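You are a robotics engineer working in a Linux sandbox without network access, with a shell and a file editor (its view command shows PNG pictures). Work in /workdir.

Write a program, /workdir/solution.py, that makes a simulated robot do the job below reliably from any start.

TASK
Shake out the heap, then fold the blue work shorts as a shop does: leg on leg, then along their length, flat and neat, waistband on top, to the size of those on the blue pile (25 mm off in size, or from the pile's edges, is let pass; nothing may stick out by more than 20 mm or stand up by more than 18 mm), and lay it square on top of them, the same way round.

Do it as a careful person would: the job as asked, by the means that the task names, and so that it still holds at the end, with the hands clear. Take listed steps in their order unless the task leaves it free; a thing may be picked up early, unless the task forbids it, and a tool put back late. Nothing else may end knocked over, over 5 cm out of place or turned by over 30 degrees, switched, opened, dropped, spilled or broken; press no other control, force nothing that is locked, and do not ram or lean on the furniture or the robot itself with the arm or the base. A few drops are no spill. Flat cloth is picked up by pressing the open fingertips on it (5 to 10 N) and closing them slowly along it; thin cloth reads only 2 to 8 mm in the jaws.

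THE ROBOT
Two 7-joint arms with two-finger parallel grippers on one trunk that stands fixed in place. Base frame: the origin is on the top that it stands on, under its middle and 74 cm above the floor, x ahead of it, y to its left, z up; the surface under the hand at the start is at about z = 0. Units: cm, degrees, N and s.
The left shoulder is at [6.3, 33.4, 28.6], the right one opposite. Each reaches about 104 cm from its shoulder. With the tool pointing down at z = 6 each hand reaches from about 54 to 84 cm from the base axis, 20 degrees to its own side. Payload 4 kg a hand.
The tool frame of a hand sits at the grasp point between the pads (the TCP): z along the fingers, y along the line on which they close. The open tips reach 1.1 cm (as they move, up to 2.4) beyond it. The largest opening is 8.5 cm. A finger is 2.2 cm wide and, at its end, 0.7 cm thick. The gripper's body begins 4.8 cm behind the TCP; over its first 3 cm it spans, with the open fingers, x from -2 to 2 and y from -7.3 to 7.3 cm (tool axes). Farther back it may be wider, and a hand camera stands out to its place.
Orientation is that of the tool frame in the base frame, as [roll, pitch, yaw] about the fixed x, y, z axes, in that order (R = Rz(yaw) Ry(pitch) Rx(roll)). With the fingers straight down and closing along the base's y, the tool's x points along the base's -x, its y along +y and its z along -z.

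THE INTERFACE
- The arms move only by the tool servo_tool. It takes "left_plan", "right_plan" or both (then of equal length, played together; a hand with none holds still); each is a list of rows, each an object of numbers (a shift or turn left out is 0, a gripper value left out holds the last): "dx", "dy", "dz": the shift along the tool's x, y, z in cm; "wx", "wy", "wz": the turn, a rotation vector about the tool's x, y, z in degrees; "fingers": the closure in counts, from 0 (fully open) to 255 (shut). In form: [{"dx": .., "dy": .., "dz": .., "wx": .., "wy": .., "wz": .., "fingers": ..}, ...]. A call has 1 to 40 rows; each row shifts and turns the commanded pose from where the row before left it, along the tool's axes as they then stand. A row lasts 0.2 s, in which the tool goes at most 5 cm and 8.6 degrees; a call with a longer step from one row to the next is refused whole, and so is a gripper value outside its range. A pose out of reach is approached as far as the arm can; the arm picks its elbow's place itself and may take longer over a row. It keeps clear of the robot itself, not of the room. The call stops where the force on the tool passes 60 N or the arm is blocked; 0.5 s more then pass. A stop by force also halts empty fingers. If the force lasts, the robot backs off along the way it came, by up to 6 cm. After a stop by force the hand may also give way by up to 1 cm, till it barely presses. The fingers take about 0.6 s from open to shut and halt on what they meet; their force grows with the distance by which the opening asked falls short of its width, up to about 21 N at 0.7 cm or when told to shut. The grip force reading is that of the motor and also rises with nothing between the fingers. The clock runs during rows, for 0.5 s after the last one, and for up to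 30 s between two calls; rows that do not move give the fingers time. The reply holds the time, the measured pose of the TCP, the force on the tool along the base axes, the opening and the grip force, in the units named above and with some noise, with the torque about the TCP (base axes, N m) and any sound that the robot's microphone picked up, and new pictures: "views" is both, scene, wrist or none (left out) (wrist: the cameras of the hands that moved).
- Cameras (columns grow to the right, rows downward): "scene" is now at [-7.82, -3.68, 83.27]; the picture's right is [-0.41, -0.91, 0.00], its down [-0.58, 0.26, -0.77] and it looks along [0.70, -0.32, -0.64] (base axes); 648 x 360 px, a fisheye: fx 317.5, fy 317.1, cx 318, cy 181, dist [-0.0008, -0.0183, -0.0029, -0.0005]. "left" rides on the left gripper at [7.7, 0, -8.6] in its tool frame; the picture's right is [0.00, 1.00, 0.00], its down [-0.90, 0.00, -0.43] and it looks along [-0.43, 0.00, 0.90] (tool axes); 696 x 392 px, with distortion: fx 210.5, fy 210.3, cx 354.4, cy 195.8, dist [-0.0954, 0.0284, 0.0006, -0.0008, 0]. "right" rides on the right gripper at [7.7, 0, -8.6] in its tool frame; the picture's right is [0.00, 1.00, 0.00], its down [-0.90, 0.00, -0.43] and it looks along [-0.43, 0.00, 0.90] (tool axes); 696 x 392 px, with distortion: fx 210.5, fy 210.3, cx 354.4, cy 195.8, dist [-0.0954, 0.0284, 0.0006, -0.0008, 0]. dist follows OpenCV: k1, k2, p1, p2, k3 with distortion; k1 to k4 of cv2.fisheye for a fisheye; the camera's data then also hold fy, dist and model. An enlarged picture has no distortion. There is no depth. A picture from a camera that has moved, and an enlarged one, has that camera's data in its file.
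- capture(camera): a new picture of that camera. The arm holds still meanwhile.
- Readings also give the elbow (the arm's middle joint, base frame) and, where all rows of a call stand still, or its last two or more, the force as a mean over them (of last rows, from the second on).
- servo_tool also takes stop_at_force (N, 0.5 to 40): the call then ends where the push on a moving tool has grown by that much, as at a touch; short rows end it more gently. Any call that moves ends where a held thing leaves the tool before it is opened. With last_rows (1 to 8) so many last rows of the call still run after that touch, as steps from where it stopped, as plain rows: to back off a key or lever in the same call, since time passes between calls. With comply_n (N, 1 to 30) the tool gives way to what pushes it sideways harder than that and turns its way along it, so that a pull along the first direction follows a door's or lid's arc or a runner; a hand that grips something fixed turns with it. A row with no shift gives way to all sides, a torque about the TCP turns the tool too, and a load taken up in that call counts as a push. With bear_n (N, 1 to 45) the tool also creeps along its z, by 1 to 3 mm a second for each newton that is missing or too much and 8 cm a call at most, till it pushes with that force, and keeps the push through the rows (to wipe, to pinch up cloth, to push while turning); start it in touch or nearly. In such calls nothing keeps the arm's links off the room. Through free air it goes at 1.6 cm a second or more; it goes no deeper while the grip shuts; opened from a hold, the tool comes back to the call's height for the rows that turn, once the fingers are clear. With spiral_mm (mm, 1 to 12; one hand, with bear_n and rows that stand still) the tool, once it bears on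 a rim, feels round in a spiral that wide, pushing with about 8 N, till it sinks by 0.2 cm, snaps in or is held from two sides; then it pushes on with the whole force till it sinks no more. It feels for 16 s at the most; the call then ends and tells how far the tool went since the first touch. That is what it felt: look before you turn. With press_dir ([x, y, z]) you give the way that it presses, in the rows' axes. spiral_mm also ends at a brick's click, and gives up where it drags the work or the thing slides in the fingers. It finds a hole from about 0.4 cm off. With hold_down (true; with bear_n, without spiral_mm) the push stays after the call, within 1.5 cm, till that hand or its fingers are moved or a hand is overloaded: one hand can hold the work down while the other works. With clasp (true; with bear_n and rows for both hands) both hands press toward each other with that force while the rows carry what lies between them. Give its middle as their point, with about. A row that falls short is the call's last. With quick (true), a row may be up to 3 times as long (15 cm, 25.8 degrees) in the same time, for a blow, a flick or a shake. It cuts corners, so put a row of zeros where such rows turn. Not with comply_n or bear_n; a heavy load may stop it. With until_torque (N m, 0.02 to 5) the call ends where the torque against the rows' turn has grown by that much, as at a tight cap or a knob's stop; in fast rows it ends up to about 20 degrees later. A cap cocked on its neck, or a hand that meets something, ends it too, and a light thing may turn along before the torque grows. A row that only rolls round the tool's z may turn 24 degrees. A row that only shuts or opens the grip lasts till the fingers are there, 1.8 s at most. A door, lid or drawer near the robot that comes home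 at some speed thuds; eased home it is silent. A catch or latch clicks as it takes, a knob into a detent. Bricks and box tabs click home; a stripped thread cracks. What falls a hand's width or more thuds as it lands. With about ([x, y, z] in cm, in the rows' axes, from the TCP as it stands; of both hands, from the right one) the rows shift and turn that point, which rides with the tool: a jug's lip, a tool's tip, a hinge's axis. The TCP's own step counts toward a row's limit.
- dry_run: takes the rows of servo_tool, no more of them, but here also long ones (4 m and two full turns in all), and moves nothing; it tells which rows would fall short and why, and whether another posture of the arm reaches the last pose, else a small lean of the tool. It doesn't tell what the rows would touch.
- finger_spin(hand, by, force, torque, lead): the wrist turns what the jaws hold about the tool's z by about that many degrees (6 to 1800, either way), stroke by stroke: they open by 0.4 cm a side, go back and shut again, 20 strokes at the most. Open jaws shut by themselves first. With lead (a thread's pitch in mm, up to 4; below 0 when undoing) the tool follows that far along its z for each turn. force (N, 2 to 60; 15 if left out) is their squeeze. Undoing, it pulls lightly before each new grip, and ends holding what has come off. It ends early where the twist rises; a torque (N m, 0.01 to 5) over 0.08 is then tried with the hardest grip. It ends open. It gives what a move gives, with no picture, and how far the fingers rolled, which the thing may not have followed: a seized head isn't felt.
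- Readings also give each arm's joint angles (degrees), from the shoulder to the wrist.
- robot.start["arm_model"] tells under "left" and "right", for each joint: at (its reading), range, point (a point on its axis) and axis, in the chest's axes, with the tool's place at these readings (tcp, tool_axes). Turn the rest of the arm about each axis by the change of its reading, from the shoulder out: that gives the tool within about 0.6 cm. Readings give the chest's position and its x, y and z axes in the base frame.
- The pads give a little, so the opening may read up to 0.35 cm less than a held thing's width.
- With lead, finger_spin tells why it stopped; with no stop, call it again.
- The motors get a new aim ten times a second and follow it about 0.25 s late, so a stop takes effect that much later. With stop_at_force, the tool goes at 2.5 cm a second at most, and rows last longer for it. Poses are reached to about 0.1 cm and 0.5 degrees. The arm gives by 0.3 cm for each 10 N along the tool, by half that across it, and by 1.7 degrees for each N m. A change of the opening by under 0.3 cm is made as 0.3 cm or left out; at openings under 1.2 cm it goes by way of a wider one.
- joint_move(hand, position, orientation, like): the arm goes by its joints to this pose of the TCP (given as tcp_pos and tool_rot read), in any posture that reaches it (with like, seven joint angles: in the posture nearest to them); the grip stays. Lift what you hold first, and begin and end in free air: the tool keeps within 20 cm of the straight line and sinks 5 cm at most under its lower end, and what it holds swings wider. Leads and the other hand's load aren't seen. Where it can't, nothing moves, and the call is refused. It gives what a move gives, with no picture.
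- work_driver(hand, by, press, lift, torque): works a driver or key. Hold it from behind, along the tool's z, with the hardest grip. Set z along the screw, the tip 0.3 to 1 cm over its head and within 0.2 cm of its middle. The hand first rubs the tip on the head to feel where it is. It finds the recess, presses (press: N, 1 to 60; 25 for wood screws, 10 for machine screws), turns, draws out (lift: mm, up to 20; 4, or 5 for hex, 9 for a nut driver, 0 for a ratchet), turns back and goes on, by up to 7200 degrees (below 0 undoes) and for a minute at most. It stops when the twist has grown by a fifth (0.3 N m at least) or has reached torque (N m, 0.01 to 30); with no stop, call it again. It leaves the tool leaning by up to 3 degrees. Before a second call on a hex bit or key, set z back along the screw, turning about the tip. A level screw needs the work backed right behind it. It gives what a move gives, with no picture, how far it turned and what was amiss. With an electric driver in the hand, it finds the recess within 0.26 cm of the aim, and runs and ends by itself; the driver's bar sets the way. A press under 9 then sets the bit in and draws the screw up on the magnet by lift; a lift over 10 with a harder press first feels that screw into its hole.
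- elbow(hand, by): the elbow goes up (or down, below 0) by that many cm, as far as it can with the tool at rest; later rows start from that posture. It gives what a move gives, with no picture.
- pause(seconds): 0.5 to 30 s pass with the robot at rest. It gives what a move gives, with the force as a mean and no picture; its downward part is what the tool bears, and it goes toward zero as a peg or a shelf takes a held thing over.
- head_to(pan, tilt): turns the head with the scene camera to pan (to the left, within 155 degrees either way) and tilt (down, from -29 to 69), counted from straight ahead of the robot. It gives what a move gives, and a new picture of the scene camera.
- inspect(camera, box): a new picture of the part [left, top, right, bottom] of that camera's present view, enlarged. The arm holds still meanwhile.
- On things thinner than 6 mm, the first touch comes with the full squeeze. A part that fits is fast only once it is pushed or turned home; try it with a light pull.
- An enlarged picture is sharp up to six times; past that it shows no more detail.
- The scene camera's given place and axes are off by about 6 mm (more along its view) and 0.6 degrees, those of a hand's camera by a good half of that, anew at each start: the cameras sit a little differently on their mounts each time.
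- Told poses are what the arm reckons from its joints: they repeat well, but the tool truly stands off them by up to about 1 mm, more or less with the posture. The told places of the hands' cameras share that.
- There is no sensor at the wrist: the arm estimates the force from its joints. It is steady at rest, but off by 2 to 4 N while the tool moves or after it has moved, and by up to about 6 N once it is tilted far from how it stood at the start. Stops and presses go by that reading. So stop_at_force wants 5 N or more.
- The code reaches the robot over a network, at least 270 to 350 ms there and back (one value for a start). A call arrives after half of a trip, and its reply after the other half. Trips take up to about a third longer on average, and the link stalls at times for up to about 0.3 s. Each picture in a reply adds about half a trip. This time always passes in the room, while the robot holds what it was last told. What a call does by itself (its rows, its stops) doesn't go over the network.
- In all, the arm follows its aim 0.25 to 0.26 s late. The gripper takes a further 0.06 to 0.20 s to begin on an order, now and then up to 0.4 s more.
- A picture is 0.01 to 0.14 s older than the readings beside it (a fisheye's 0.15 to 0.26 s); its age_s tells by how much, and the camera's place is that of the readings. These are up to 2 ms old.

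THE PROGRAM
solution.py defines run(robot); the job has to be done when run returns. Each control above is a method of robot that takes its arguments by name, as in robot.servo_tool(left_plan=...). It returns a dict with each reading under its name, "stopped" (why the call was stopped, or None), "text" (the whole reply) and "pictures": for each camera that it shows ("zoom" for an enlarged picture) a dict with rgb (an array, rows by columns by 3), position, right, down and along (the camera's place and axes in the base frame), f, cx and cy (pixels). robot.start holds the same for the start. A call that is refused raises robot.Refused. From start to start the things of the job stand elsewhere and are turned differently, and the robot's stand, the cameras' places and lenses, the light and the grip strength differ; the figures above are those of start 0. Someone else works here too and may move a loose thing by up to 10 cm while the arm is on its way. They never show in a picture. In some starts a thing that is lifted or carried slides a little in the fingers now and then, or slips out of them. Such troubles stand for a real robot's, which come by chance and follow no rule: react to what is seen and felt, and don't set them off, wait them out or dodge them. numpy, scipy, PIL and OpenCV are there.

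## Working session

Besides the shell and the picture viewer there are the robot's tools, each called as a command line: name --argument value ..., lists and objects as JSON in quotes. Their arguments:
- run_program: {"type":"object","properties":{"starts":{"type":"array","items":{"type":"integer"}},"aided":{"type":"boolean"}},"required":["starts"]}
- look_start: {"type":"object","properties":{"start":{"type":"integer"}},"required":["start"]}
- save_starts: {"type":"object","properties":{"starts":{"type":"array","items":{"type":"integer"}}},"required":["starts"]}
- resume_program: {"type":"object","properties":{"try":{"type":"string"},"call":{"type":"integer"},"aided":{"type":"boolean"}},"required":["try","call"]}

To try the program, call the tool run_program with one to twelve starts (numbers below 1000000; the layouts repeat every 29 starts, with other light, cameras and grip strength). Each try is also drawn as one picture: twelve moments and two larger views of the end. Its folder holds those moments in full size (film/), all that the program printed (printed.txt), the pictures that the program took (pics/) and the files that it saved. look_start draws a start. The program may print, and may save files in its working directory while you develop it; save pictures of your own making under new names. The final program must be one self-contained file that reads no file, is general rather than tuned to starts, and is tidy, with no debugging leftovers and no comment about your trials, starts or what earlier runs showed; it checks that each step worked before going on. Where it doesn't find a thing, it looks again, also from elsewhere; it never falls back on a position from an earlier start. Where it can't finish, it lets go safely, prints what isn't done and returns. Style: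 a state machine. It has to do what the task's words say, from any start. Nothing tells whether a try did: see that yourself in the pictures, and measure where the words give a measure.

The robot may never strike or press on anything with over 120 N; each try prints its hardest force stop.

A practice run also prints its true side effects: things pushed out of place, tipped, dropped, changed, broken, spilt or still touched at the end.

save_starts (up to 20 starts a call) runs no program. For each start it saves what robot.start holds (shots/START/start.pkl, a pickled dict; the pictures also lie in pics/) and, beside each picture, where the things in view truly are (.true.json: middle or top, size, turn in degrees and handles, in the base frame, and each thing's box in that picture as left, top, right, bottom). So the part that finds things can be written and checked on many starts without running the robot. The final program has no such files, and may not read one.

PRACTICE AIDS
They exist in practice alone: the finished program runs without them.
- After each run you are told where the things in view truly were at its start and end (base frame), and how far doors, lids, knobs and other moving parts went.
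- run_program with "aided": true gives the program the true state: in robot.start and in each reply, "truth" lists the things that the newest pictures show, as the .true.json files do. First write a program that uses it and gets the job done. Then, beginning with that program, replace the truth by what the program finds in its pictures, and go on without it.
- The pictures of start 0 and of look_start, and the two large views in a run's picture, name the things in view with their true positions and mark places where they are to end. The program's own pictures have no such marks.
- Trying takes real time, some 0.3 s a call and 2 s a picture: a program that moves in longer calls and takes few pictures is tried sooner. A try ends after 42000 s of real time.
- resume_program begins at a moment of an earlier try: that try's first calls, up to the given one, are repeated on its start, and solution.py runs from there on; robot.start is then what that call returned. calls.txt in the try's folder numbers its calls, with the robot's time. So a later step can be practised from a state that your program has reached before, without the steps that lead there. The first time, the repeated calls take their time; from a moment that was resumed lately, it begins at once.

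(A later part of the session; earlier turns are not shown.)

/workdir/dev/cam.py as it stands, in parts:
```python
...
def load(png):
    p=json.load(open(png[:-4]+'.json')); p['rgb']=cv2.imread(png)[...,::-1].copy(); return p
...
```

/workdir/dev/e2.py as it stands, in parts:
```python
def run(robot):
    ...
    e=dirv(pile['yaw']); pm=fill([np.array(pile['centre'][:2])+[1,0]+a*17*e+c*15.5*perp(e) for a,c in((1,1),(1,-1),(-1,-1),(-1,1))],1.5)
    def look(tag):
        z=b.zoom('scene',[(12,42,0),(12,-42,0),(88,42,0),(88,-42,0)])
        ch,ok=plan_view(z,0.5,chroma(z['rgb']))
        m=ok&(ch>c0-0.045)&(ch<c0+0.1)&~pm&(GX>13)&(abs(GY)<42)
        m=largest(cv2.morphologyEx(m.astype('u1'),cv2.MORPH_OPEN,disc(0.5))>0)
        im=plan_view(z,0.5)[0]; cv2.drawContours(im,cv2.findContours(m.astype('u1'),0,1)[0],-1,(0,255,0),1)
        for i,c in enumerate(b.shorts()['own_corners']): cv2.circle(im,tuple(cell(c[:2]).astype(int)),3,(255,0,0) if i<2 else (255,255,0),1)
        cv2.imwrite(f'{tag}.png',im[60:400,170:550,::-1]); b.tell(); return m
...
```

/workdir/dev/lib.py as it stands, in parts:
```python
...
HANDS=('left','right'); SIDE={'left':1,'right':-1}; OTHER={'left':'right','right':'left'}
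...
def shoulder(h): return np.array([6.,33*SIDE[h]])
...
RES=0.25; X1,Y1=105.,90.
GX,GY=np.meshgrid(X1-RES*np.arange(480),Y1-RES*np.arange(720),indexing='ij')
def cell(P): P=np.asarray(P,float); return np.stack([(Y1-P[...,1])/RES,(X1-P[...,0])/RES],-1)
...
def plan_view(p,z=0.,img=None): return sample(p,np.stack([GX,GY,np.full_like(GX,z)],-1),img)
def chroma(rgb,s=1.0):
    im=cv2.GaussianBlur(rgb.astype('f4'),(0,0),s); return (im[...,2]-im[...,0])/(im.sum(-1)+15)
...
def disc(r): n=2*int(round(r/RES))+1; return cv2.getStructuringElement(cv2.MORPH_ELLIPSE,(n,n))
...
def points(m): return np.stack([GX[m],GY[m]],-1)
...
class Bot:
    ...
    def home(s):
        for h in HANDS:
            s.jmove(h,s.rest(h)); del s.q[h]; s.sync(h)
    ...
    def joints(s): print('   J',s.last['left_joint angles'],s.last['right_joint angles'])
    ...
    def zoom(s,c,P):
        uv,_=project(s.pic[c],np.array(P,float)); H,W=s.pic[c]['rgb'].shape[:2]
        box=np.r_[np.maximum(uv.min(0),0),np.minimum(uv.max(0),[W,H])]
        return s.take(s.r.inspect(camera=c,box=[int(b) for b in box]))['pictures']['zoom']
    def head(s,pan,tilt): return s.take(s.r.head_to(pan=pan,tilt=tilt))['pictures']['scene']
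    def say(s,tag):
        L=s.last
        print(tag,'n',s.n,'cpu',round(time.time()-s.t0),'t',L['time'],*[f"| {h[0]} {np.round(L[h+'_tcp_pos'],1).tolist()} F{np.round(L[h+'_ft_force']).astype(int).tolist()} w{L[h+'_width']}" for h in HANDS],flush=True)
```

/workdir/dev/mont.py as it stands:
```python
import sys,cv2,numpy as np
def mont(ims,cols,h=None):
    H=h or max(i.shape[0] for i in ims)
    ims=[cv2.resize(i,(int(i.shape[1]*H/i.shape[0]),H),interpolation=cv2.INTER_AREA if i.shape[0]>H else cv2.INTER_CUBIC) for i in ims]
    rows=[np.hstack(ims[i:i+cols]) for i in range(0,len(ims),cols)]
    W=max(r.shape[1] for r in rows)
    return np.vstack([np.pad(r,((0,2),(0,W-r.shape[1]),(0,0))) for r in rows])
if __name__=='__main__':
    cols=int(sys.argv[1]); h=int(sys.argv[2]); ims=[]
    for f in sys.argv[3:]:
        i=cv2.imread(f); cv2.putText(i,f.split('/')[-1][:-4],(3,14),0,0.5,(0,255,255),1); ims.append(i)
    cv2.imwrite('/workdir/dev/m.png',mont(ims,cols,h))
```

run_program --starts '[1,2,3,4,6,13,14,17]' --aided true

```text
start 1: the program crashed; ended at 16 s after 3 calls; force stops 0; side effects: none; picture: runs/008_start1/film.png
truly, at the start (base frame, cm): blue work shorts middle [51.6, -17.5, 3.2], its own corners (two of the hem, then the upper outer ends) [[47.2, -13.1, 0.1], [48.0, -24.2, 0.1], [45.5, -25.6, 2.6], [43.0, -12.3, 0.5]], the middle of its top edge [49.8, -25.9, 4.5], 20% lying open; folded blue work shorts middle [50.1, 20.1, 2.4], turned 105.0 degrees; folded blue work shorts middle [52.0, 19.7, 0.8], turned 102.0 degrees
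truly, at the end (base frame, cm): blue work shorts middle [51.6, -17.5, 3.2], its own corners (two of the hem, then the upper outer ends) [[47.2, -13.1, 0.1], [48.0, -24.2, 0.1], [45.5, -25.6, 2.6], [43.0, -12.3, 0.5]], the middle of its top edge [49.8, -25.9, 4.5], 20% lying open
   J [-34.2, -0.1, -0.9, 97.0, 0.2, 83.2, 33.2] [-31.3, -0.2, 2.3, 97.0, -0.1, 83.3, 33.6]
Traceback (most recent call last):
  File "solution.py", line 165, in run
    pile=[x for x in b.truth if 'size' in x][0]
         ~~~~~~~~~~~~~~~~~~~~~~~~~~~~~~~~~~~^^^
IndexError: list index out of range

start 2: the program crashed; ended at 18 s after 3 calls; force stops 0; side effects: none; picture: runs/008_start2/film.png
truly, at the start (base frame, cm): blue work shorts middle [60.0, -19.2, 3.2], its own corners (two of the hem, then the upper outer ends) [[54.3, -16.6, 0.1], [58.9, -26.7, 0.1], [57.1, -28.9, 2.6], [50.1, -17.3, 0.5]], the middle of its top edge [61.2, -27.7, 4.5], 19% lying open; folded blue work shorts middle [57.2, 22.9, 2.4], turned 102.0 degrees; folded blue work shorts middle [58.9, 22.6, 0.8], turned 100.0 degrees
truly, at the end (base frame, cm): blue work shorts middle [60.0, -19.2, 3.2], its own corners (two of the hem, then the upper outer ends) [[54.3, -16.6, 0.1], [58.9, -26.7, 0.1], [57.1, -28.9, 2.6], [50.1, -17.3, 0.5]], the middle of its top edge [61.2, -27.7, 4.5], 19% lying open
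   J [-36.1, -0.1, -2.7, 96.9, 0.0, 83.3, 33.5] [-26.7, -0.2, 6.6, 97.1, 0.1, 83.3, 33.5]
Traceback (most recent call last):
  File "solution.py", line 165, in run
    pile=[x for x in b.truth if 'size' in x][0]
         ~~~~~~~~~~~~~~~~~~~~~~~~~~~~~~~~~~~^^^
IndexError: list index out of range

start 3: the program crashed; ended at 15 s after 3 calls; force stops 0; side effects: none; picture: runs/008_start3/film.png
truly, at the start (base frame, cm): blue work shorts middle [61.5, -17.7, 3.2], its own corners (two of the hem, then the upper outer ends) [[55.7, -15.4, 0.1], [61.0, -25.2, 0.1], [59.3, -27.5, 2.6], [51.5, -16.5, 0.5]], the middle of its top edge [63.4, -26.1, 4.5], 20% lying open; folded blue work shorts middle [61.6, 25.4, 2.4], turned 93.0 degrees; folded blue work shorts middle [63.5, 25.6, 0.8], turned 90.0 degrees
truly, at the end (base frame, cm): blue work shorts middle [61.5, -17.7, 3.2], its own corners (two of the hem, then the upper outer ends) [[55.7, -15.4, 0.1], [61.0, -25.2, 0.1], [59.3, -27.5, 2.6], [51.5, -16.5, 0.5]], the middle of its top edge [63.4, -26.1, 4.5], 20% lying open
   J [-31.6, -0.2, 1.9, 97.0, -0.1, 83.3, 33.5] [-50.1, 0.4, -16.8, 96.4, 0.2, 83.4, 33.2]
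Traceback (most recent call last):
  File "solution.py", line 165, in run
    pile=[x for x in b.truth if 'size' in x][0]
         ~~~~~~~~~~~~~~~~~~~~~~~~~~~~~~~~~~~^^^
IndexError: list index out of range

start 4: the program crashed; ended at 16 s after 3 calls; force stops 0; side effects: none; picture: runs/008_start4/film.png
truly, at the start (base frame, cm): blue work shorts middle [67.2, -17.1, 3.2], its own corners (two of the hem, then the upper outer ends) [[61.6, -14.3, 0.1], [65.9, -24.6, 0.1], [64.1, -26.7, 2.6], [57.3, -15.0, 0.5]], the middle of its top edge [68.3, -25.6, 4.5], 19% lying open; folded blue work shorts middle [53.0, 17.5, 2.4], turned 92.0 degrees; folded blue work shorts middle [54.9, 17.8, 0.8], turned 89.0 degrees
truly, at the end (base frame, cm): blue work shorts middle [67.2, -17.1, 3.2], its own corners (two of the hem, then the upper outer ends) [[61.6, -14.3, 0.1], [65.9, -24.6, 0.1], [64.1, -26.7, 2.6], [57.3, -15.0, 0.5]], the middle of its top edge [68.3, -25.6, 4.5], 19% lying open
   J [-34.4, -0.2, -0.9, 96.9, -0.2, 83.3, 33.5] [-28.6, -0.4, 5.0, 97.1, -0.1, 83.2, 33.4]
Traceback (most recent call last):
  File "solution.py", line 165, in run
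    pile=[x for x in b.truth if 'size' in x][0]
         ~~~~~~~~~~~~~~~~~~~~~~~~~~~~~~~~~~~^^^
IndexError: list index out of range

start 6: the program crashed; ended at 18 s after 3 calls; force stops 0; side effects: none; picture: runs/008_start6/film.png
truly, at the start (base frame, cm): blue work shorts middle [67.2, -19.8, 3.2], its own corners (two of the hem, then the upper outer ends) [[61.5, -17.3, 0.1], [66.4, -27.3, 0.1], [64.7, -29.6, 2.6], [57.3, -18.2, 0.5]], the middle of its top edge [68.8, -28.2, 4.5], 19% lying open; folded blue work shorts middle [54.7, 18.7, 2.4], turned 93.0 degrees; folded blue work shorts middle [56.6, 18.9, 0.8], turned 90.0 degrees
truly, at the end (base frame, cm): blue work shorts middle [67.2, -19.8, 3.2], its own corners (two of the hem, then the upper outer ends) [[61.5, -17.3, 0.1], [66.4, -27.3, 0.1], [64.7, -29.6, 2.6], [57.3, -18.2, 0.5]], the middle of its top edge [68.8, -28.2, 4.5], 19% lying open
   J [-31.1, -0.4, 2.3, 97.2, 0.1, 83.1, 33.3] [-29.1, -0.2, 4.4, 96.9, -0.1, 83.4, 33.5]
Traceback (most recent call last):
  File "solution.py", line 165, in run
    pile=[x for x in b.truth if 'size' in x][0]
         ~~~~~~~~~~~~~~~~~~~~~~~~~~~~~~~~~~~^^^
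IndexError: list index out of range

start 13: the program crashed; ended at 15 s after 3 calls; force stops 0; side effects: none; picture: runs/008_start13/film.png
truly, at the start (base frame, cm): blue work shorts middle [53.5, -19.4, 3.2], its own corners (two of the hem, then the upper outer ends) [[49.5, -14.6, 0.1], [49.3, -25.8, 0.1], [46.7, -27.0, 2.6], [45.4, -13.5, 0.5]], the middle of its top edge [51.0, -27.7, 4.5], 19% lying open; folded blue work shorts middle [46.0, 19.9, 2.4], turned 86.0 degrees; folded blue work shorts middle [48.0, 19.5, 0.8], turned 84.0 degrees
truly, at the end (base frame, cm): blue work shorts middle [53.5, -19.4, 3.2], its own corners (two of the hem, then the upper outer ends) [[49.5, -14.6, 0.1], [49.3, -25.8, 0.1], [46.7, -27.0, 2.6], [45.4, -13.5, 0.5]], the middle of its top edge [51.0, -27.7, 4.5], 19% lying open
   J [-32.4, -0.2, 0.9, 97.0, 0.1, 83.1, 33.4] [-22.0, -0.6, 11.3, 97.4, 0.2, 83.1, 33.4]
Traceback (most recent call last):
  File "solution.py", line 165, in run
    pile=[x for x in b.truth if 'size' in x][0]
         ~~~~~~~~~~~~~~~~~~~~~~~~~~~~~~~~~~~^^^
IndexError: list index out of range

start 14: the program crashed; ended at 15 s after 3 calls; force stops 0; side effects: none; picture: runs/008_start14/film.png
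truly, at the start (base frame, cm): blue work shorts middle [66.6, -17.3, 3.2], its own corners (two of the hem, then the upper outer ends) [[63.2, -12.0, 0.1], [61.7, -23.0, 0.1], [59.0, -24.0, 2.6], [59.2, -10.4, 0.5]], the middle of its top edge [63.2, -25.1, 4.5], 20% lying open; folded blue work shorts middle [54.0, 23.3, 2.4], turned 102.0 degrees; folded blue work shorts middle [55.6, 23.0, 0.8], turned 100.0 degrees
truly, at the end (base frame, cm): blue work shorts middle [66.6, -17.3, 3.2], its own corners (two of the hem, then the upper outer ends) [[63.2, -12.0, 0.1], [61.7, -23.0, 0.1], [59.0, -24.0, 2.6], [59.2, -10.4, 0.5]], the middle of its top edge [63.2, -25.1, 4.5], 20% lying open
   J [-30.3, -0.2, 3.3, 96.9, -0.1, 83.4, 33.5] [-51.3, 0.3, -17.8, 96.6, 0.0, 83.2, 33.5]
Traceback (most recent call last):
  File "solution.py", line 165, in run
    pile=[x for x in b.truth if 'size' in x][0]
         ~~~~~~~~~~~~~~~~~~~~~~~~~~~~~~~~~~~^^^
IndexError: list index out of range

start 17: the program crashed; ended at 18 s after 3 calls; force stops 0; side effects: none; picture: runs/008_start17/film.png
truly, at the start (base frame, cm): blue work shorts middle [62.5, -18.9, 3.2], its own corners (two of the hem, then the upper outer ends) [[57.4, -15.2, 0.1], [59.9, -26.0, 0.1], [57.7, -27.8, 2.6], [53.1, -15.0, 0.5]], the middle of its top edge [62.0, -27.5, 4.5], 19% lying open; folded blue work shorts middle [62.2, 20.4, 2.4], turned 91.0 degrees; folded blue work shorts middle [64.2, 20.7, 0.8], turned 88.0 degrees
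truly, at the end (base frame, cm): blue work shorts middle [62.5, -18.9, 3.2], its own corners (two of the hem, then the upper outer ends) [[57.4, -15.2, 0.1], [59.9, -26.0, 0.1], [57.7, -27.8, 2.6], [53.1, -15.0, 0.5]], the middle of its top edge [62.0, -27.5, 4.5], 19% lying open
   J [-34.3, -0.2, -1.0, 97.1, 0.1, 83.1, 33.5] [-27.9, -0.4, 5.6, 97.2, -0.1, 83.1, 33.5]
Traceback (most recent call last):
  File "solution.py", line 165, in run
    pile=[x for x in b.truth if 'size' in x][0]
         ~~~~~~~~~~~~~~~~~~~~~~~~~~~~~~~~~~~^^^
IndexError: list index out of range
```

```bash
cd /workdir; cat >> dev/lib.py <<'E'
_log=None
def print(*a,flush=True):
    global _log
    _log=_log or open('log.txt','w'); _log.write(' '.join(map(str,a))+'\n'); _log.flush()
def blobs(p):
    ch,ok=plan_view(p,3.,chroma(p['rgb'])); area=ok&(GX>22)&(np.hypot(GX,GY)<92)&(abs(GY)<42)
    c0=np.percentile(ch[area],92)
    m=cv2.morphologyEx((area&(ch>c0-0.05)&(ch<c0+0.1)).astype('u1'),cv2.MORPH_OPEN,disc(1.))
    n,l,st,cen=cv2.connectedComponentsWithStats(m); two=1+np.argsort(-st[1:,4])[:2]
    pile=l==min(two,key=lambda i:cen[i,0]); return float(np.median(ch[pile])),pile
E
python3 - <<'E'
s=open('/workdir/dev/e2.py').read()
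a=s.index("    pile=[x"); c=s.index("    def look")
s=s[:a]+"    c0,pm=blobs(p); pm=cv2.dilate(pm.astype('u1'),disc(2.5))>0; pm|=np.roll(pm,-8,0)\n"+s[c:]
open('/workdir/dev/e2.py','w').write(s)
exec(open('/workdir/dev/lib.py').read())
import sys,glob; sys.path.insert(0,'/workdir/dev'); import cam,builtins
for f in sorted(glob.glob('/workdir/runs/008*/pics/00[1-9]_scene.png')):
    c0,pm=blobs(cam.load(f)); builtins.print(f,c0,pm.sum()*RES**2,points(pm).mean(0))
E
cat dev/lib.py dev/e2.py > solution.py
```

```text
/workdir/runs/008_start1/pics/005_scene.png 0.05433928966522217 701.875 [50.47620214 18.75870436]
/workdir/runs/008_start13/pics/005_scene.png 0.07118310034275055 663.75 [44.65508475 16.8556968 ]
/workdir/runs/008_start14/pics/005_scene.png 0.02261994779109955 690.3125 [53.60918968 20.98207334]
/workdir/runs/008_start17/pics/005_scene.png -0.019804030656814575 696.375 [62.7690271  18.00065069]
/workdir/runs/008_start2/pics/005_scene.png 0.021973006427288055 697.75 [58.18120745 21.27147528]
/workdir/runs/008_start3/pics/005_scene.png 0.03675545006990433 705.5625 [61.42333245 23.42395252]
/workdir/runs/008_start4/pics/005_scene.png 0.05499722436070442 694.625 [53.36332554 15.09429548]
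/workdir/runs/008_start6/pics/005_scene.png 0.041626814752817154 701.3125 [55.19144907 16.84869887]
```

run_program --starts '[1,2,3,4,6,13,14,17]' --aided true

```text
start 1: the program ran to its end; ended at 95 s after 27 calls; force stops 0; side effects: none; picture: runs/009_start1/film.png
truly, at the start (base frame, cm): blue work shorts middle [51.6, -17.5, 3.2], its own corners (two of the hem, then the upper outer ends) [[47.2, -13.1, 0.1], [48.0, -24.2, 0.1], [45.5, -25.6, 2.6], [43.0, -12.3, 0.5]], the middle of its top edge [49.8, -25.9, 4.5], 20% lying open; folded blue work shorts middle [50.1, 20.1, 2.4], turned 105.0 degrees; folded blue work shorts middle [52.0, 19.7, 0.8], turned 102.0 degrees
truly, at the end (base frame, cm): blue work shorts middle [38.0, -5.6, 1.3], its own corners (two of the hem, then the upper outer ends) [[65.7, -16.9, 1.7], [29.4, 31.4, 1.1], [40.0, -9.2, 0.1], [26.7, -33.4, 0.8]], the middle of its top edge [35.6, -21.8, 0.2], 54% lying open

start 2: the program ran to its end; ended at 91 s after 27 calls; force stops 0; side effects: none; picture: runs/009_start2/film.png
truly, at the start (base frame, cm): blue work shorts middle [60.0, -19.2, 3.2], its own corners (two of the hem, then the upper outer ends) [[54.3, -16.6, 0.1], [58.9, -26.7, 0.1], [57.1, -28.9, 2.6], [50.1, -17.3, 0.5]], the middle of its top edge [61.2, -27.7, 4.5], 19% lying open; folded blue work shorts middle [57.2, 22.9, 2.4], turned 102.0 degrees; folded blue work shorts middle [58.9, 22.6, 0.8], turned 100.0 degrees
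truly, at the end (base frame, cm): blue work shorts middle [39.7, -2.9, 1.5], its own corners (two of the hem, then the upper outer ends) [[29.1, 23.9, 2.5], [63.2, -0.5, 1.9], [33.5, -26.0, 2.4], [43.7, -15.0, 0.1]], the middle of its top edge [31.0, -23.7, 0.1], 45% lying open

start 3: the program ran to its end; ended at 92 s after 27 calls; force stops 0; side effects: none; picture: runs/009_start3/film.png
truly, at the start (base frame, cm): blue work shorts middle [61.5, -17.7, 3.2], its own corners (two of the hem, then the upper outer ends) [[55.7, -15.4, 0.1], [61.0, -25.2, 0.1], [59.3, -27.5, 2.6], [51.5, -16.5, 0.5]], the middle of its top edge [63.4, -26.1, 4.5], 20% lying open; folded blue work shorts middle [61.6, 25.4, 2.4], turned 93.0 degrees; folded blue work shorts middle [63.5, 25.6, 0.8], turned 90.0 degrees
truly, at the end (base frame, cm): blue work shorts middle [38.6, -4.1, 1.0], its own corners (two of the hem, then the upper outer ends) [[28.4, 29.4, 2.6], [62.7, -12.3, 1.7], [28.5, -27.2, 0.8], [41.5, -7.8, 0.1]], the middle of its top edge [37.0, -21.3, 0.2], 52% lying open

start 4: the program ran to its end; ended at 91 s after 27 calls; force stops 0; side effects: none; picture: runs/009_start4/film.png
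truly, at the start (base frame, cm): blue work shorts middle [67.2, -17.1, 3.2], its own corners (two of the hem, then the upper outer ends) [[61.6, -14.3, 0.1], [65.9, -24.6, 0.1], [64.1, -26.7, 2.6], [57.3, -15.0, 0.5]], the middle of its top edge [68.3, -25.6, 4.5], 19% lying open; folded blue work shorts middle [53.0, 17.5, 2.4], turned 92.0 degrees; folded blue work shorts middle [54.9, 17.8, 0.8], turned 89.0 degrees
truly, at the end (base frame, cm): blue work shorts middle [38.6, -3.7, 1.3], its own corners (two of the hem, then the upper outer ends) [[29.5, 32.6, 2.0], [62.1, -15.3, 0.3], [26.9, -32.2, 0.8], [50.9, -5.6, 0.9]], the middle of its top edge [38.1, -19.6, 0.2], 52% lying open

start 6: the program ran to its end; ended at 101 s after 27 calls; force stops 0; side effects: none; picture: runs/009_start6/film.png
truly, at the start (base frame, cm): blue work shorts middle [67.2, -19.8, 3.2], its own corners (two of the hem, then the upper outer ends) [[61.5, -17.3, 0.1], [66.4, -27.3, 0.1], [64.7, -29.6, 2.6], [57.3, -18.2, 0.5]], the middle of its top edge [68.8, -28.2, 4.5], 19% lying open; folded blue work shorts middle [54.7, 18.7, 2.4], turned 93.0 degrees; folded blue work shorts middle [56.6, 18.9, 0.8], turned 90.0 degrees
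truly, at the end (base frame, cm): blue work shorts middle [38.4, -5.5, 1.0], its own corners (two of the hem, then the upper outer ends) [[26.3, 31.8, 1.6], [63.8, -12.7, 1.6], [28.1, -31.0, 4.2], [48.3, -10.0, 4.0]], the middle of its top edge [35.3, -21.9, 0.7], 54% lying open

start 13: the program ran to its end; ended at 95 s after 27 calls; force stops 0; side effects: none; picture: runs/009_start13/film.png
truly, at the start (base frame, cm): blue work shorts middle [53.5, -19.4, 3.2], its own corners (two of the hem, then the upper outer ends) [[49.5, -14.6, 0.1], [49.3, -25.8, 0.1], [46.7, -27.0, 2.6], [45.4, -13.5, 0.5]], the middle of its top edge [51.0, -27.7, 4.5], 19% lying open; folded blue work shorts middle [46.0, 19.9, 2.4], turned 86.0 degrees; folded blue work shorts middle [48.0, 19.5, 0.8], turned 84.0 degrees
truly, at the end (base frame, cm): blue work shorts middle [38.9, -3.8, 1.7], its own corners (two of the hem, then the upper outer ends) [[64.4, -16.1, 1.2], [29.1, 31.8, 1.5], [43.1, -4.2, 0.2], [26.8, -32.1, 0.8]], the middle of its top edge [39.2, -19.1, 0.3], 54% lying open

start 14: the program ran to its end; ended at 86 s after 27 calls; force stops 0; side effects: none; picture: runs/009_start14/film.png
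truly, at the start (base frame, cm): blue work shorts middle [66.6, -17.3, 3.2], its own corners (two of the hem, then the upper outer ends) [[63.2, -12.0, 0.1], [61.7, -23.0, 0.1], [59.0, -24.0, 2.6], [59.2, -10.4, 0.5]], the middle of its top edge [63.2, -25.1, 4.5], 20% lying open; folded blue work shorts middle [54.0, 23.3, 2.4], turned 102.0 degrees; folded blue work shorts middle [55.6, 23.0, 0.8], turned 100.0 degrees
truly, at the end (base frame, cm): blue work shorts middle [39.3, -1.2, 1.1], its own corners (two of the hem, then the upper outer ends) [[33.7, 32.6, 0.1], [64.6, -12.6, 0.6], [26.7, -29.8, 0.4], [43.2, -1.6, 0.1]], the middle of its top edge [35.9, -15.6, 0.1], 58% lying open

start 17: the program ran to its end; ended at 94 s after 27 calls; force stops 0; side effects: none; picture: runs/009_start17/film.png
truly, at the start (base frame, cm): blue work shorts middle [62.5, -18.9, 3.2], its own corners (two of the hem, then the upper outer ends) [[57.4, -15.2, 0.1], [59.9, -26.0, 0.1], [57.7, -27.8, 2.6], [53.1, -15.0, 0.5]], the middle of its top edge [62.0, -27.5, 4.5], 19% lying open; folded blue work shorts middle [62.2, 20.4, 2.4], turned 91.0 degrees; folded blue work shorts middle [64.2, 20.7, 0.8], turned 88.0 degrees
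truly, at the end (base frame, cm): blue work shorts middle [39.1, -2.6, 1.0], its own corners (two of the hem, then the upper outer ends) [[30.8, 29.7, 2.0], [59.1, -10.9, 0.2], [28.1, -30.9, 0.2], [43.4, -6.1, 0.1]], the middle of its top edge [38.6, -19.5, 0.3], 52% lying open
```

```bash
cd /workdir; cat runs/009_start1/log.txt; tail -qn2 runs/009*/log.txt | grep laid | cut -c1-40; python3 dev/mont.py 8 240 runs/009*/a1.png runs/009*/a2.png runs/009*/a3.png
```

```text
   J [-36.0, -0.2, -2.9, 97.0, 0.2, 83.1, 33.1] [-31.7, -0.5, 1.5, 97.3, 0.2, 83.0, 33.4]
   T [[47.2, -13.1, 0.1], [48.0, -24.2, 0.1], [45.5, -25.6, 2.6], [43.0, -12.3, 0.5]] neck [49.8, -25.9, 4.5] top 9.5 open 0.2
pinch n 6 cpu 142 t 24.2 | l [32.0, 49.9, 36.0] F[0, -1, -2] w8.53 | r [51.9, -9.5, 4.5] F[2, -3, 6] w0.95
hang n 8 cpu 309 t 31.4 | l [32.0, 50.1, 36.0] F[0, -1, -1] w8.53 | r [33.0, -4.2, 83.8] F[3, -2, 0] w0.88
   T [[29.9, 6.2, 60.8], [40.6, -4.2, 42.7], [34.1, -7.4, 56.5], [27.6, 1.7, 68.9]] neck [32.1, -11.3, 71.2] top 84.5 open 0.12
L 41.3
   T [[32.2, -17.8, 2.7], [34.6, -4.4, 0.3], [34.8, -25.2, 0.1], [32.8, -31.6, 1.7]] neck [37.6, -43.8, 0.1] top 16.9 open 0.29
tip [33.5 -3.5] [ 0.26137337 -0.96523777]
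pinch n 12 cpu 599 t 49.0 | l [34.3, -6.0, 2.7] F[0, -2, 7] w0.75 | r [41.5, -36.7, 14.2] F[0, -1, -1] w0.88
hang n 15 cpu 757 t 59.4 | l [38.2, -24.0, 83.9] F[0, -3, -2] w0.54 | r [32.0, -49.8, 36.0] F[1, -1, -1] w8.47
   T [[46.7, -23.9, 15.2], [39.6, -25.4, 82.4], [35.3, -17.4, 38.0], [44.9, -33.7, 17.6]] neck [34.3, -30.5, 28.6] top 84.7 open 0.12
L 68.8
   T [[46.0, -19.8, 0.3], [46.1, 9.7, 38.5], [35.5, -2.7, 0.6], [43.6, -31.2, 0.6]] neck [39.9, -18.5, 2.6] top 40.7 open 0.23
tip [ 45.75 -31.5 ] [0.21456227 0.97671031]
pinch n 19 cpu 906 t 71.3 | l [46.2, 8.9, 41.8] F[-1, -1, -2] w0.37 | r [46.4, -29.1, 2.5] F[2, -1, 8] w0.75
up n 20 cpu 936 t 74.5 | l [48.1, 22.5, 55.0] F[-1, -2, -1] w0.37 | r [48.2, -22.4, 54.6] F[1, -1, -2] w0.48
STOP stopped in row 12 (right hand): the force on the tool changed by as much as was asked; the commanded pose now 
taut n 21 cpu 988 t 79.9 | l [48.1, 32.5, 54.9] F[0, -4, -3] w0.37 | r [48.0, -32.5, 55.0] F[1, 2, 0] w0.48
   T [[48.7, -15.0, 13.6], [49.0, 33.2, 51.6], [44.6, -9.5, 32.7], [47.5, -34.6, 53.4]] neck [46.5, -21.9, 45.8] top 56.7 open 0.15
   T [[49.2, -17.3, 12.1], [48.8, 32.3, 51.7], [44.7, -9.8, 31.1], [47.4, -33.7, 53.3]] neck [46.9, -21.9, 44.9] top 56.6 open 0.15
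laid n 26 cpu 1135 t 93.9 | l [32.1, 50.1, 36.0] F[-1, -2, 1] w8.53 | r [32.1, -50.0, 36.1] F[0, -1, 0] w8.53
   T [[65.7, -16.9, 1.7], [29.4, 31.4, 1.1], [40.0, -9.2, 0.1], [26.7, -33.4, 0.8]] neck [35.6, -21.8, 0.2] top 5.6 open 0.54
laid n 26 cpu 1135 t 93.9 | l [32.1, 50.
laid n 26 cpu 1174 t 93.8 | l [32.1, 50.
laid n 26 cpu 1105 t 85.1 | l [32.1, 50.
laid n 26 cpu 1088 t 93.4 | l [32.2, 50.
laid n 26 cpu 1130 t 90.7 | l [32.0, 50.
laid n 26 cpu 1141 t 91.4 | l [32.0, 50.
laid n 26 cpu 1101 t 90.5 | l [32.1, 50.
laid n 26 cpu 1183 t 100.7 | l [32.2, 49
```

View /workdir/dev/m.png

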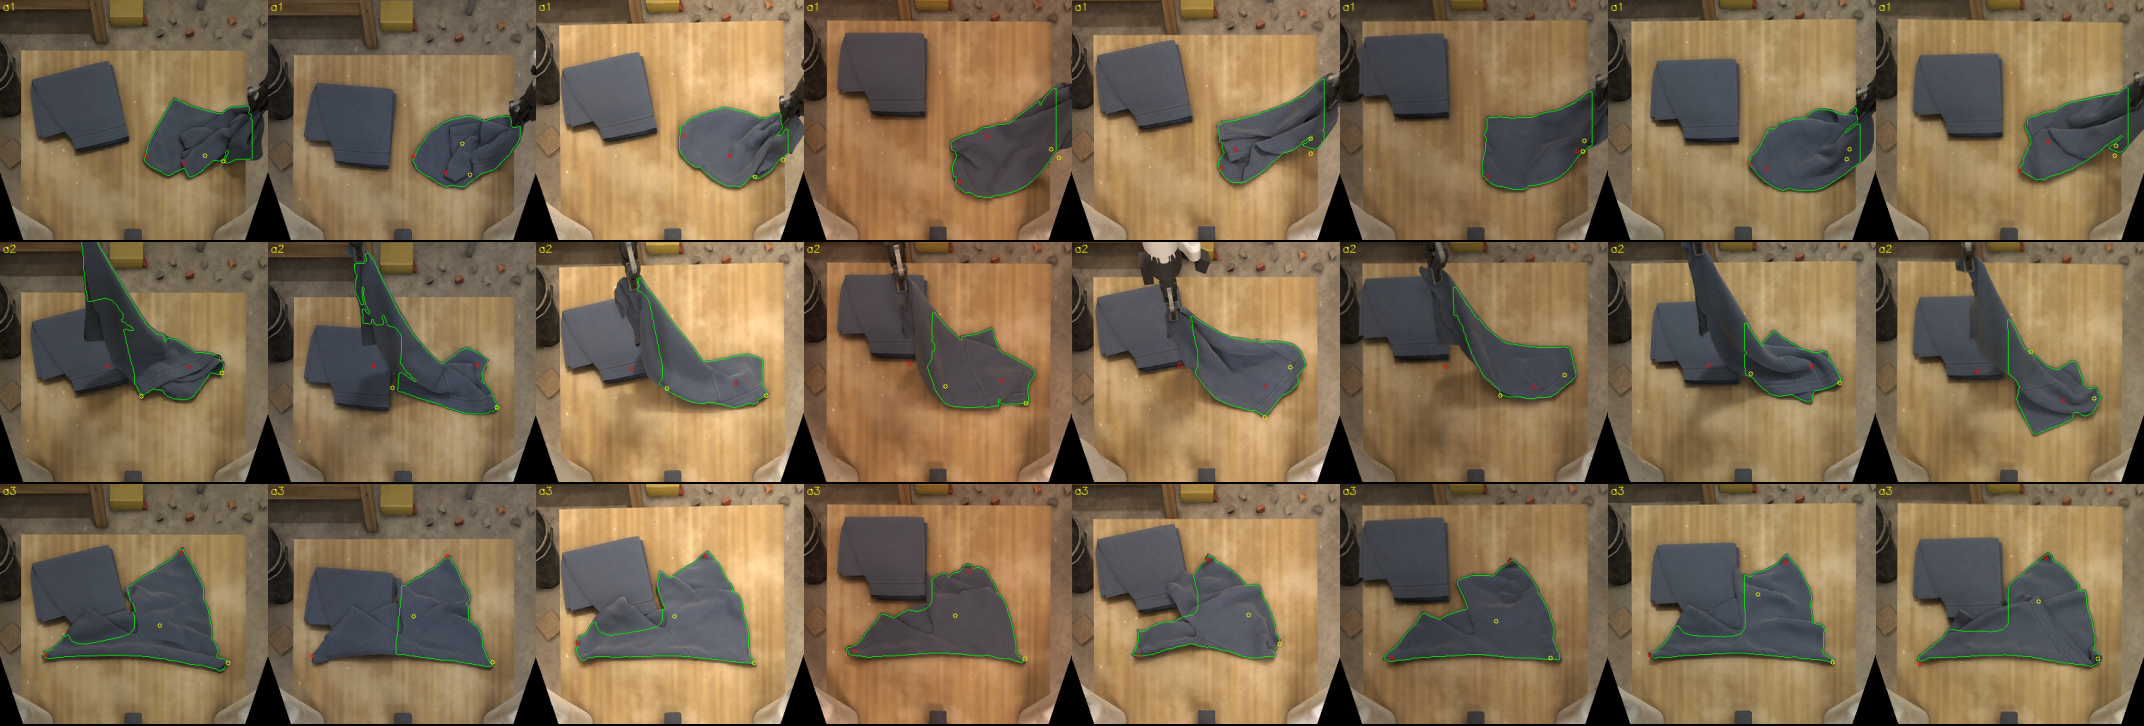

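```bash
cd /workdir; for s in 1 13 14 17 2 3 4 6; do echo $s; grep -A1 -E '^(hang|taut)' runs/009_start$s/log.txt | grep ' T ' | cut -c1-120 | tail -2; done; ls runs/009_start1/pics/*.png | xargs -n1 basename | tr '\n' ' '
```

```text
1
   T [[46.7, -23.9, 15.2], [39.6, -25.4, 82.4], [35.3, -17.4, 38.0], [44.9, -33.7, 17.6]] neck [34.3, -30.5, 28.6] top 8
   T [[48.7, -15.0, 13.6], [49.0, 33.2, 51.6], [44.6, -9.5, 32.7], [47.5, -34.6, 53.4]] neck [46.5, -21.9, 45.8] top 56.
13
   T [[44.0, -23.5, 19.2], [39.2, -24.5, 82.6], [41.2, -15.3, 44.1], [36.2, -34.5, 22.1]] neck [32.8, -27.0, 34.1] top 8
   T [[51.8, -13.6, 15.0], [48.4, 32.7, 53.6], [45.8, -6.2, 30.7], [47.4, -34.1, 53.0]] neck [48.6, -20.3, 43.7] top 55.
14
   T [[41.6, -24.8, 78.4], [40.3, -23.2, 25.9], [34.9, -37.0, 29.3], [40.5, -18.8, 51.8]] neck [28.1, -28.5, 43.4] top 8
   T [[46.9, 33.5, 47.6], [49.7, -10.7, 14.7], [47.3, -31.4, 52.5], [45.0, -1.6, 34.6]] neck [47.9, -15.9, 46.7] top 55.
17
   T [[40.9, -26.2, 82.9], [45.1, -26.4, 26.9], [37.9, -36.0, 28.1], [41.7, -25.1, 45.1]] neck [29.2, -27.3, 38.6] top 8
   T [[49.6, 30.6, 51.1], [52.6, -10.0, 17.9], [47.2, -31.4, 52.0], [45.6, -6.4, 31.3]] neck [49.0, -19.9, 44.5] top 56.
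2
   T [[39.1, -25.3, 83.4], [43.1, -26.1, 35.0], [43.5, -35.6, 35.6], [32.5, -23.4, 43.7]] neck [33.3, -34.9, 42.4] top 8
   T [[48.5, 24.5, 53.0], [49.0, 1.7, 16.8], [49.7, -25.4, 48.3], [45.7, -15.1, 34.3]] neck [47.4, -24.6, 50.4] top 56.4
3
   T [[38.8, -25.3, 82.5], [38.7, -19.7, 24.7], [41.5, -29.7, 25.6], [37.3, -20.9, 45.9]] neck [31.1, -31.3, 38.5] top 8
   T [[48.0, 30.4, 53.0], [49.6, -10.6, 15.4], [48.6, -28.3, 53.3], [45.4, -8.4, 32.8]] neck [48.6, -21.4, 45.3] top 55.
4
   T [[39.8, -23.9, 81.0], [46.3, -25.0, 19.5], [36.4, -34.5, 21.4], [44.5, -24.6, 41.4]] neck [30.5, -25.2, 34.3] top 8
   T [[48.1, 33.6, 53.6], [49.4, -13.3, 15.8], [47.1, -33.8, 53.8], [47.3, -6.6, 30.0]] neck [47.7, -20.3, 43.5] top 56.
6
   T [[37.7, -24.4, 80.6], [29.7, -19.0, 22.7], [35.0, -29.0, 24.8], [39.6, -36.8, 45.8]] neck [42.7, -25.9, 36.0] top 8
   T [[46.1, 32.7, 53.7], [48.1, -11.5, 14.3], [50.7, -29.7, 53.7], [50.3, -9.7, 34.7]] neck [48.6, -22.2, 48.3] top 56.
000_left.png 000_right.png 000_scene.png 005_scene.png 006_zoom.png 011_scene.png 013_zoom.png 021_scene.png 023_zoom.png 029_scene.png 032_zoom.png 036_zoom.png 
```

```bash
cd /workdir; cat > dev/e3.py <<'E'
def run(robot):
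    b=Bot(robot); b.home(); b.joints(); b.say('home')
    p=b.head(0,55); b.say('head')
    b.zoom('scene',[(20,65,0),(20,-65,0),(95,10,0)])
E
cat dev/lib.py dev/e3.py > solution.py
```

```text
(no output)
```

run_program --starts '[0,9,12,20,22,19,25]'

```text
start 0: the program ran to its end; ended at 18 s after 4 calls; force stops 0; side effects: none; picture: runs/010_start0/film.png
truly, at the start (base frame, cm): blue work shorts middle [46.5, -47.0, 3.2], its own corners (two of the hem, then the upper outer ends) [[45.5, -40.8, 0.1], [39.6, -50.2, 0.1], [36.8, -49.9, 2.6], [42.6, -37.7, 0.5]], the middle of its top edge [40.1, -52.7, 4.5], 19% lying open; folded blue work shorts middle [67.9, -14.3, 2.4], turned 57.0 degrees; folded blue work shorts middle [69.0, -15.6, 0.8], turned 54.0 degrees
truly, at the end (base frame, cm): blue work shorts middle [46.5, -47.0, 3.2], its own corners (two of the hem, then the upper outer ends) [[45.5, -40.8, 0.1], [39.6, -50.2, 0.1], [36.8, -49.9, 2.6], [42.6, -37.7, 0.5]], the middle of its top edge [40.1, -52.7, 4.5], 19% lying open

start 9: the program ran to its end; ended at 19 s after 4 calls; force stops 0; side effects: none; picture: runs/010_start9/film.png
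truly, at the start (base frame, cm): blue work shorts middle [47.7, -53.5, 3.2], its own corners (two of the hem, then the upper outer ends) [[46.8, -47.3, 0.1], [40.9, -56.7, 0.1], [38.1, -56.4, 2.6], [43.8, -44.2, 0.5]], the middle of its top edge [41.4, -59.2, 4.5], 20% lying open
truly, at the end (base frame, cm): blue work shorts middle [47.7, -53.5, 3.2], its own corners (two of the hem, then the upper outer ends) [[46.8, -47.3, 0.1], [40.9, -56.7, 0.1], [38.1, -56.4, 2.6], [43.8, -44.2, 0.5]], the middle of its top edge [41.4, -59.2, 4.5], 20% lying open

start 12: the program ran to its end; ended at 19 s after 4 calls; force stops 0; side effects: none; picture: runs/010_start12/film.png
truly, at the start (base frame, cm): blue work shorts middle [38.2, -41.3, 3.2], its own corners (two of the hem, then the upper outer ends) [[36.8, -35.2, 0.1], [31.6, -45.0, 0.1], [28.8, -44.9, 2.6], [33.7, -32.3, 0.5]], the middle of its top edge [32.2, -47.5, 4.5], 20% lying open; folded blue work shorts middle [61.8, -6.7, 2.4], turned 43.0 degrees; folded blue work shorts middle [63.1, -8.2, 0.8], turned 40.0 degrees
truly, at the end (base frame, cm): blue work shorts middle [38.2, -41.3, 3.2], its own corners (two of the hem, then the upper outer ends) [[36.8, -35.2, 0.1], [31.6, -45.0, 0.1], [28.8, -44.9, 2.6], [33.7, -32.3, 0.5]], the middle of its top edge [32.2, -47.5, 4.5], 20% lying open

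start 20: the program ran to its end; ended at 19 s after 4 calls; force stops 0; side effects: none; picture: runs/010_start20/film.png
truly, at the start (base frame, cm): blue work shorts middle [33.4, -51.7, 3.2], its own corners (two of the hem, then the upper outer ends) [[32.0, -45.6, 0.1], [26.8, -55.5, 0.1], [24.0, -55.4, 2.6], [28.8, -42.7, 0.5]], the middle of its top edge [27.4, -57.9, 4.5], 19% lying open; folded blue work shorts middle [58.6, -15.7, 2.4], turned 47.0 degrees; folded blue work shorts middle [60.2, -16.8, 0.8], turned 44.0 degrees
truly, at the end (base frame, cm): blue work shorts middle [33.4, -51.7, 3.2], its own corners (two of the hem, then the upper outer ends) [[32.0, -45.6, 0.1], [26.8, -55.5, 0.1], [24.0, -55.4, 2.6], [28.8, -42.7, 0.5]], the middle of its top edge [27.4, -57.9, 4.5], 19% lying open

start 22: the program ran to its end; ended at 19 s after 4 calls; force stops 0; side effects: none; picture: runs/010_start22/film.png
truly, at the start (base frame, cm): blue work shorts middle [42.6, -49.4, 3.2], its own corners (two of the hem, then the upper outer ends) [[43.1, -43.2, 0.1], [35.2, -51.0, 0.1], [32.5, -50.1, 2.6], [40.9, -39.5, 0.5]], the middle of its top edge [35.1, -53.6, 4.5], 19% lying open; folded blue work shorts middle [69.7, -15.8, 2.4], turned 60.0 degrees
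truly, at the end (base frame, cm): blue work shorts middle [42.6, -49.4, 3.2], its own corners (two of the hem, then the upper outer ends) [[43.1, -43.2, 0.1], [35.2, -51.0, 0.1], [32.5, -50.1, 2.6], [40.9, -39.5, 0.5]], the middle of its top edge [35.1, -53.6, 4.5], 19% lying open

start 19: the program ran to its end; ended at 18 s after 4 calls; force stops 0; side effects: none; picture: runs/010_start19/film.png
truly, at the start (base frame, cm): blue work shorts middle [63.7, 39.5, 3.2], its own corners (two of the hem, then the upper outer ends) [[57.6, 38.1, 0.1], [67.5, 33.0, 0.1], [67.4, 30.1, 2.6], [54.7, 34.9, 0.5]], the middle of its top edge [69.9, 33.6, 4.5], 20% lying open; folded blue work shorts middle [28.7, 59.5, 2.4], turned 135.0 degrees; folded blue work shorts middle [30.0, 61.0, 0.8], turned 132.0 degrees
truly, at the end (base frame, cm): blue work shorts middle [63.7, 39.5, 3.2], its own corners (two of the hem, then the upper outer ends) [[57.6, 38.1, 0.1], [67.5, 33.0, 0.1], [67.4, 30.1, 2.6], [54.7, 34.9, 0.5]], the middle of its top edge [69.9, 33.6, 4.5], 20% lying open; folded blue work shorts middle [28.7, 59.5, 2.4], turned 135.0 degrees; folded blue work shorts middle [30.0, 61.0, 0.8], turned 132.0 degrees

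start 25: the program ran to its end; ended at 18 s after 4 calls; force stops 0; side effects: none; picture: runs/010_start25/film.png
truly, at the start (base frame, cm): blue work shorts middle [61.3, 30.6, 3.2], its own corners (two of the hem, then the upper outer ends) [[55.2, 31.4, 0.1], [62.6, 23.1, 0.1], [61.5, 20.5, 2.6], [51.3, 29.4, 0.5]], the middle of its top edge [65.1, 22.9, 4.5], 20% lying open; folded blue work shorts middle [28.9, 52.7, 2.4], turned 150.0 degrees; folded blue work shorts middle [30.5, 53.8, 0.8], turned 147.0 degrees
truly, at the end (base frame, cm): blue work shorts middle [61.3, 30.6, 3.2], its own corners (two of the hem, then the upper outer ends) [[55.2, 31.4, 0.1], [62.6, 23.1, 0.1], [61.5, 20.5, 2.6], [51.3, 29.4, 0.5]], the middle of its top edge [65.1, 22.9, 4.5], 20% lying open; folded blue work shorts middle [28.9, 52.7, 2.4], turned 150.0 degrees; folded blue work shorts middle [30.5, 53.8, 0.8], turned 147.0 degrees
```

```bash
cd /workdir; grep -h home runs/010*/log.txt | cut -c1-30; cat > dev/t2.py <<'E'
exec(open('/workdir/dev/lib.py').read())
import sys,glob,builtins; sys.path.insert(0,'/workdir/dev'); import cam; from mont import mont
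ims=[]
for d in sorted(glob.glob('/workdir/runs/010*')):
    f=sorted(glob.glob(d+'/pics/*_scene.png'))[-1]; im=plan_view(cam.load(f))[0].copy()
    for h in HANDS:
        for r in (27,70): cv2.circle(im,tuple(cell(shoulder(h)).astype(int)),int(r/RES),(0,255,0) if h=='left' else (255,0,0),1)
    cv2.putText(im,d[-7:],(5,30),0,1,(255,255,0),2); ims.append(im[...,::-1])
cv2.imwrite('/workdir/dev/m.png',mont(ims,3,380))
E
python3 dev/t2.py
```

```text
home n 2 cpu 11 t 15.5 | l [32
home n 2 cpu 11 t 16.2 | l [32
home n 2 cpu 10 t 15.6 | l [32
home n 2 cpu 11 t 15.8 | l [32
home n 2 cpu 10 t 16.2 | l [32
home n 2 cpu 10 t 15.4 | l [32
home n 2 cpu 11 t 16.0 | l [32
```

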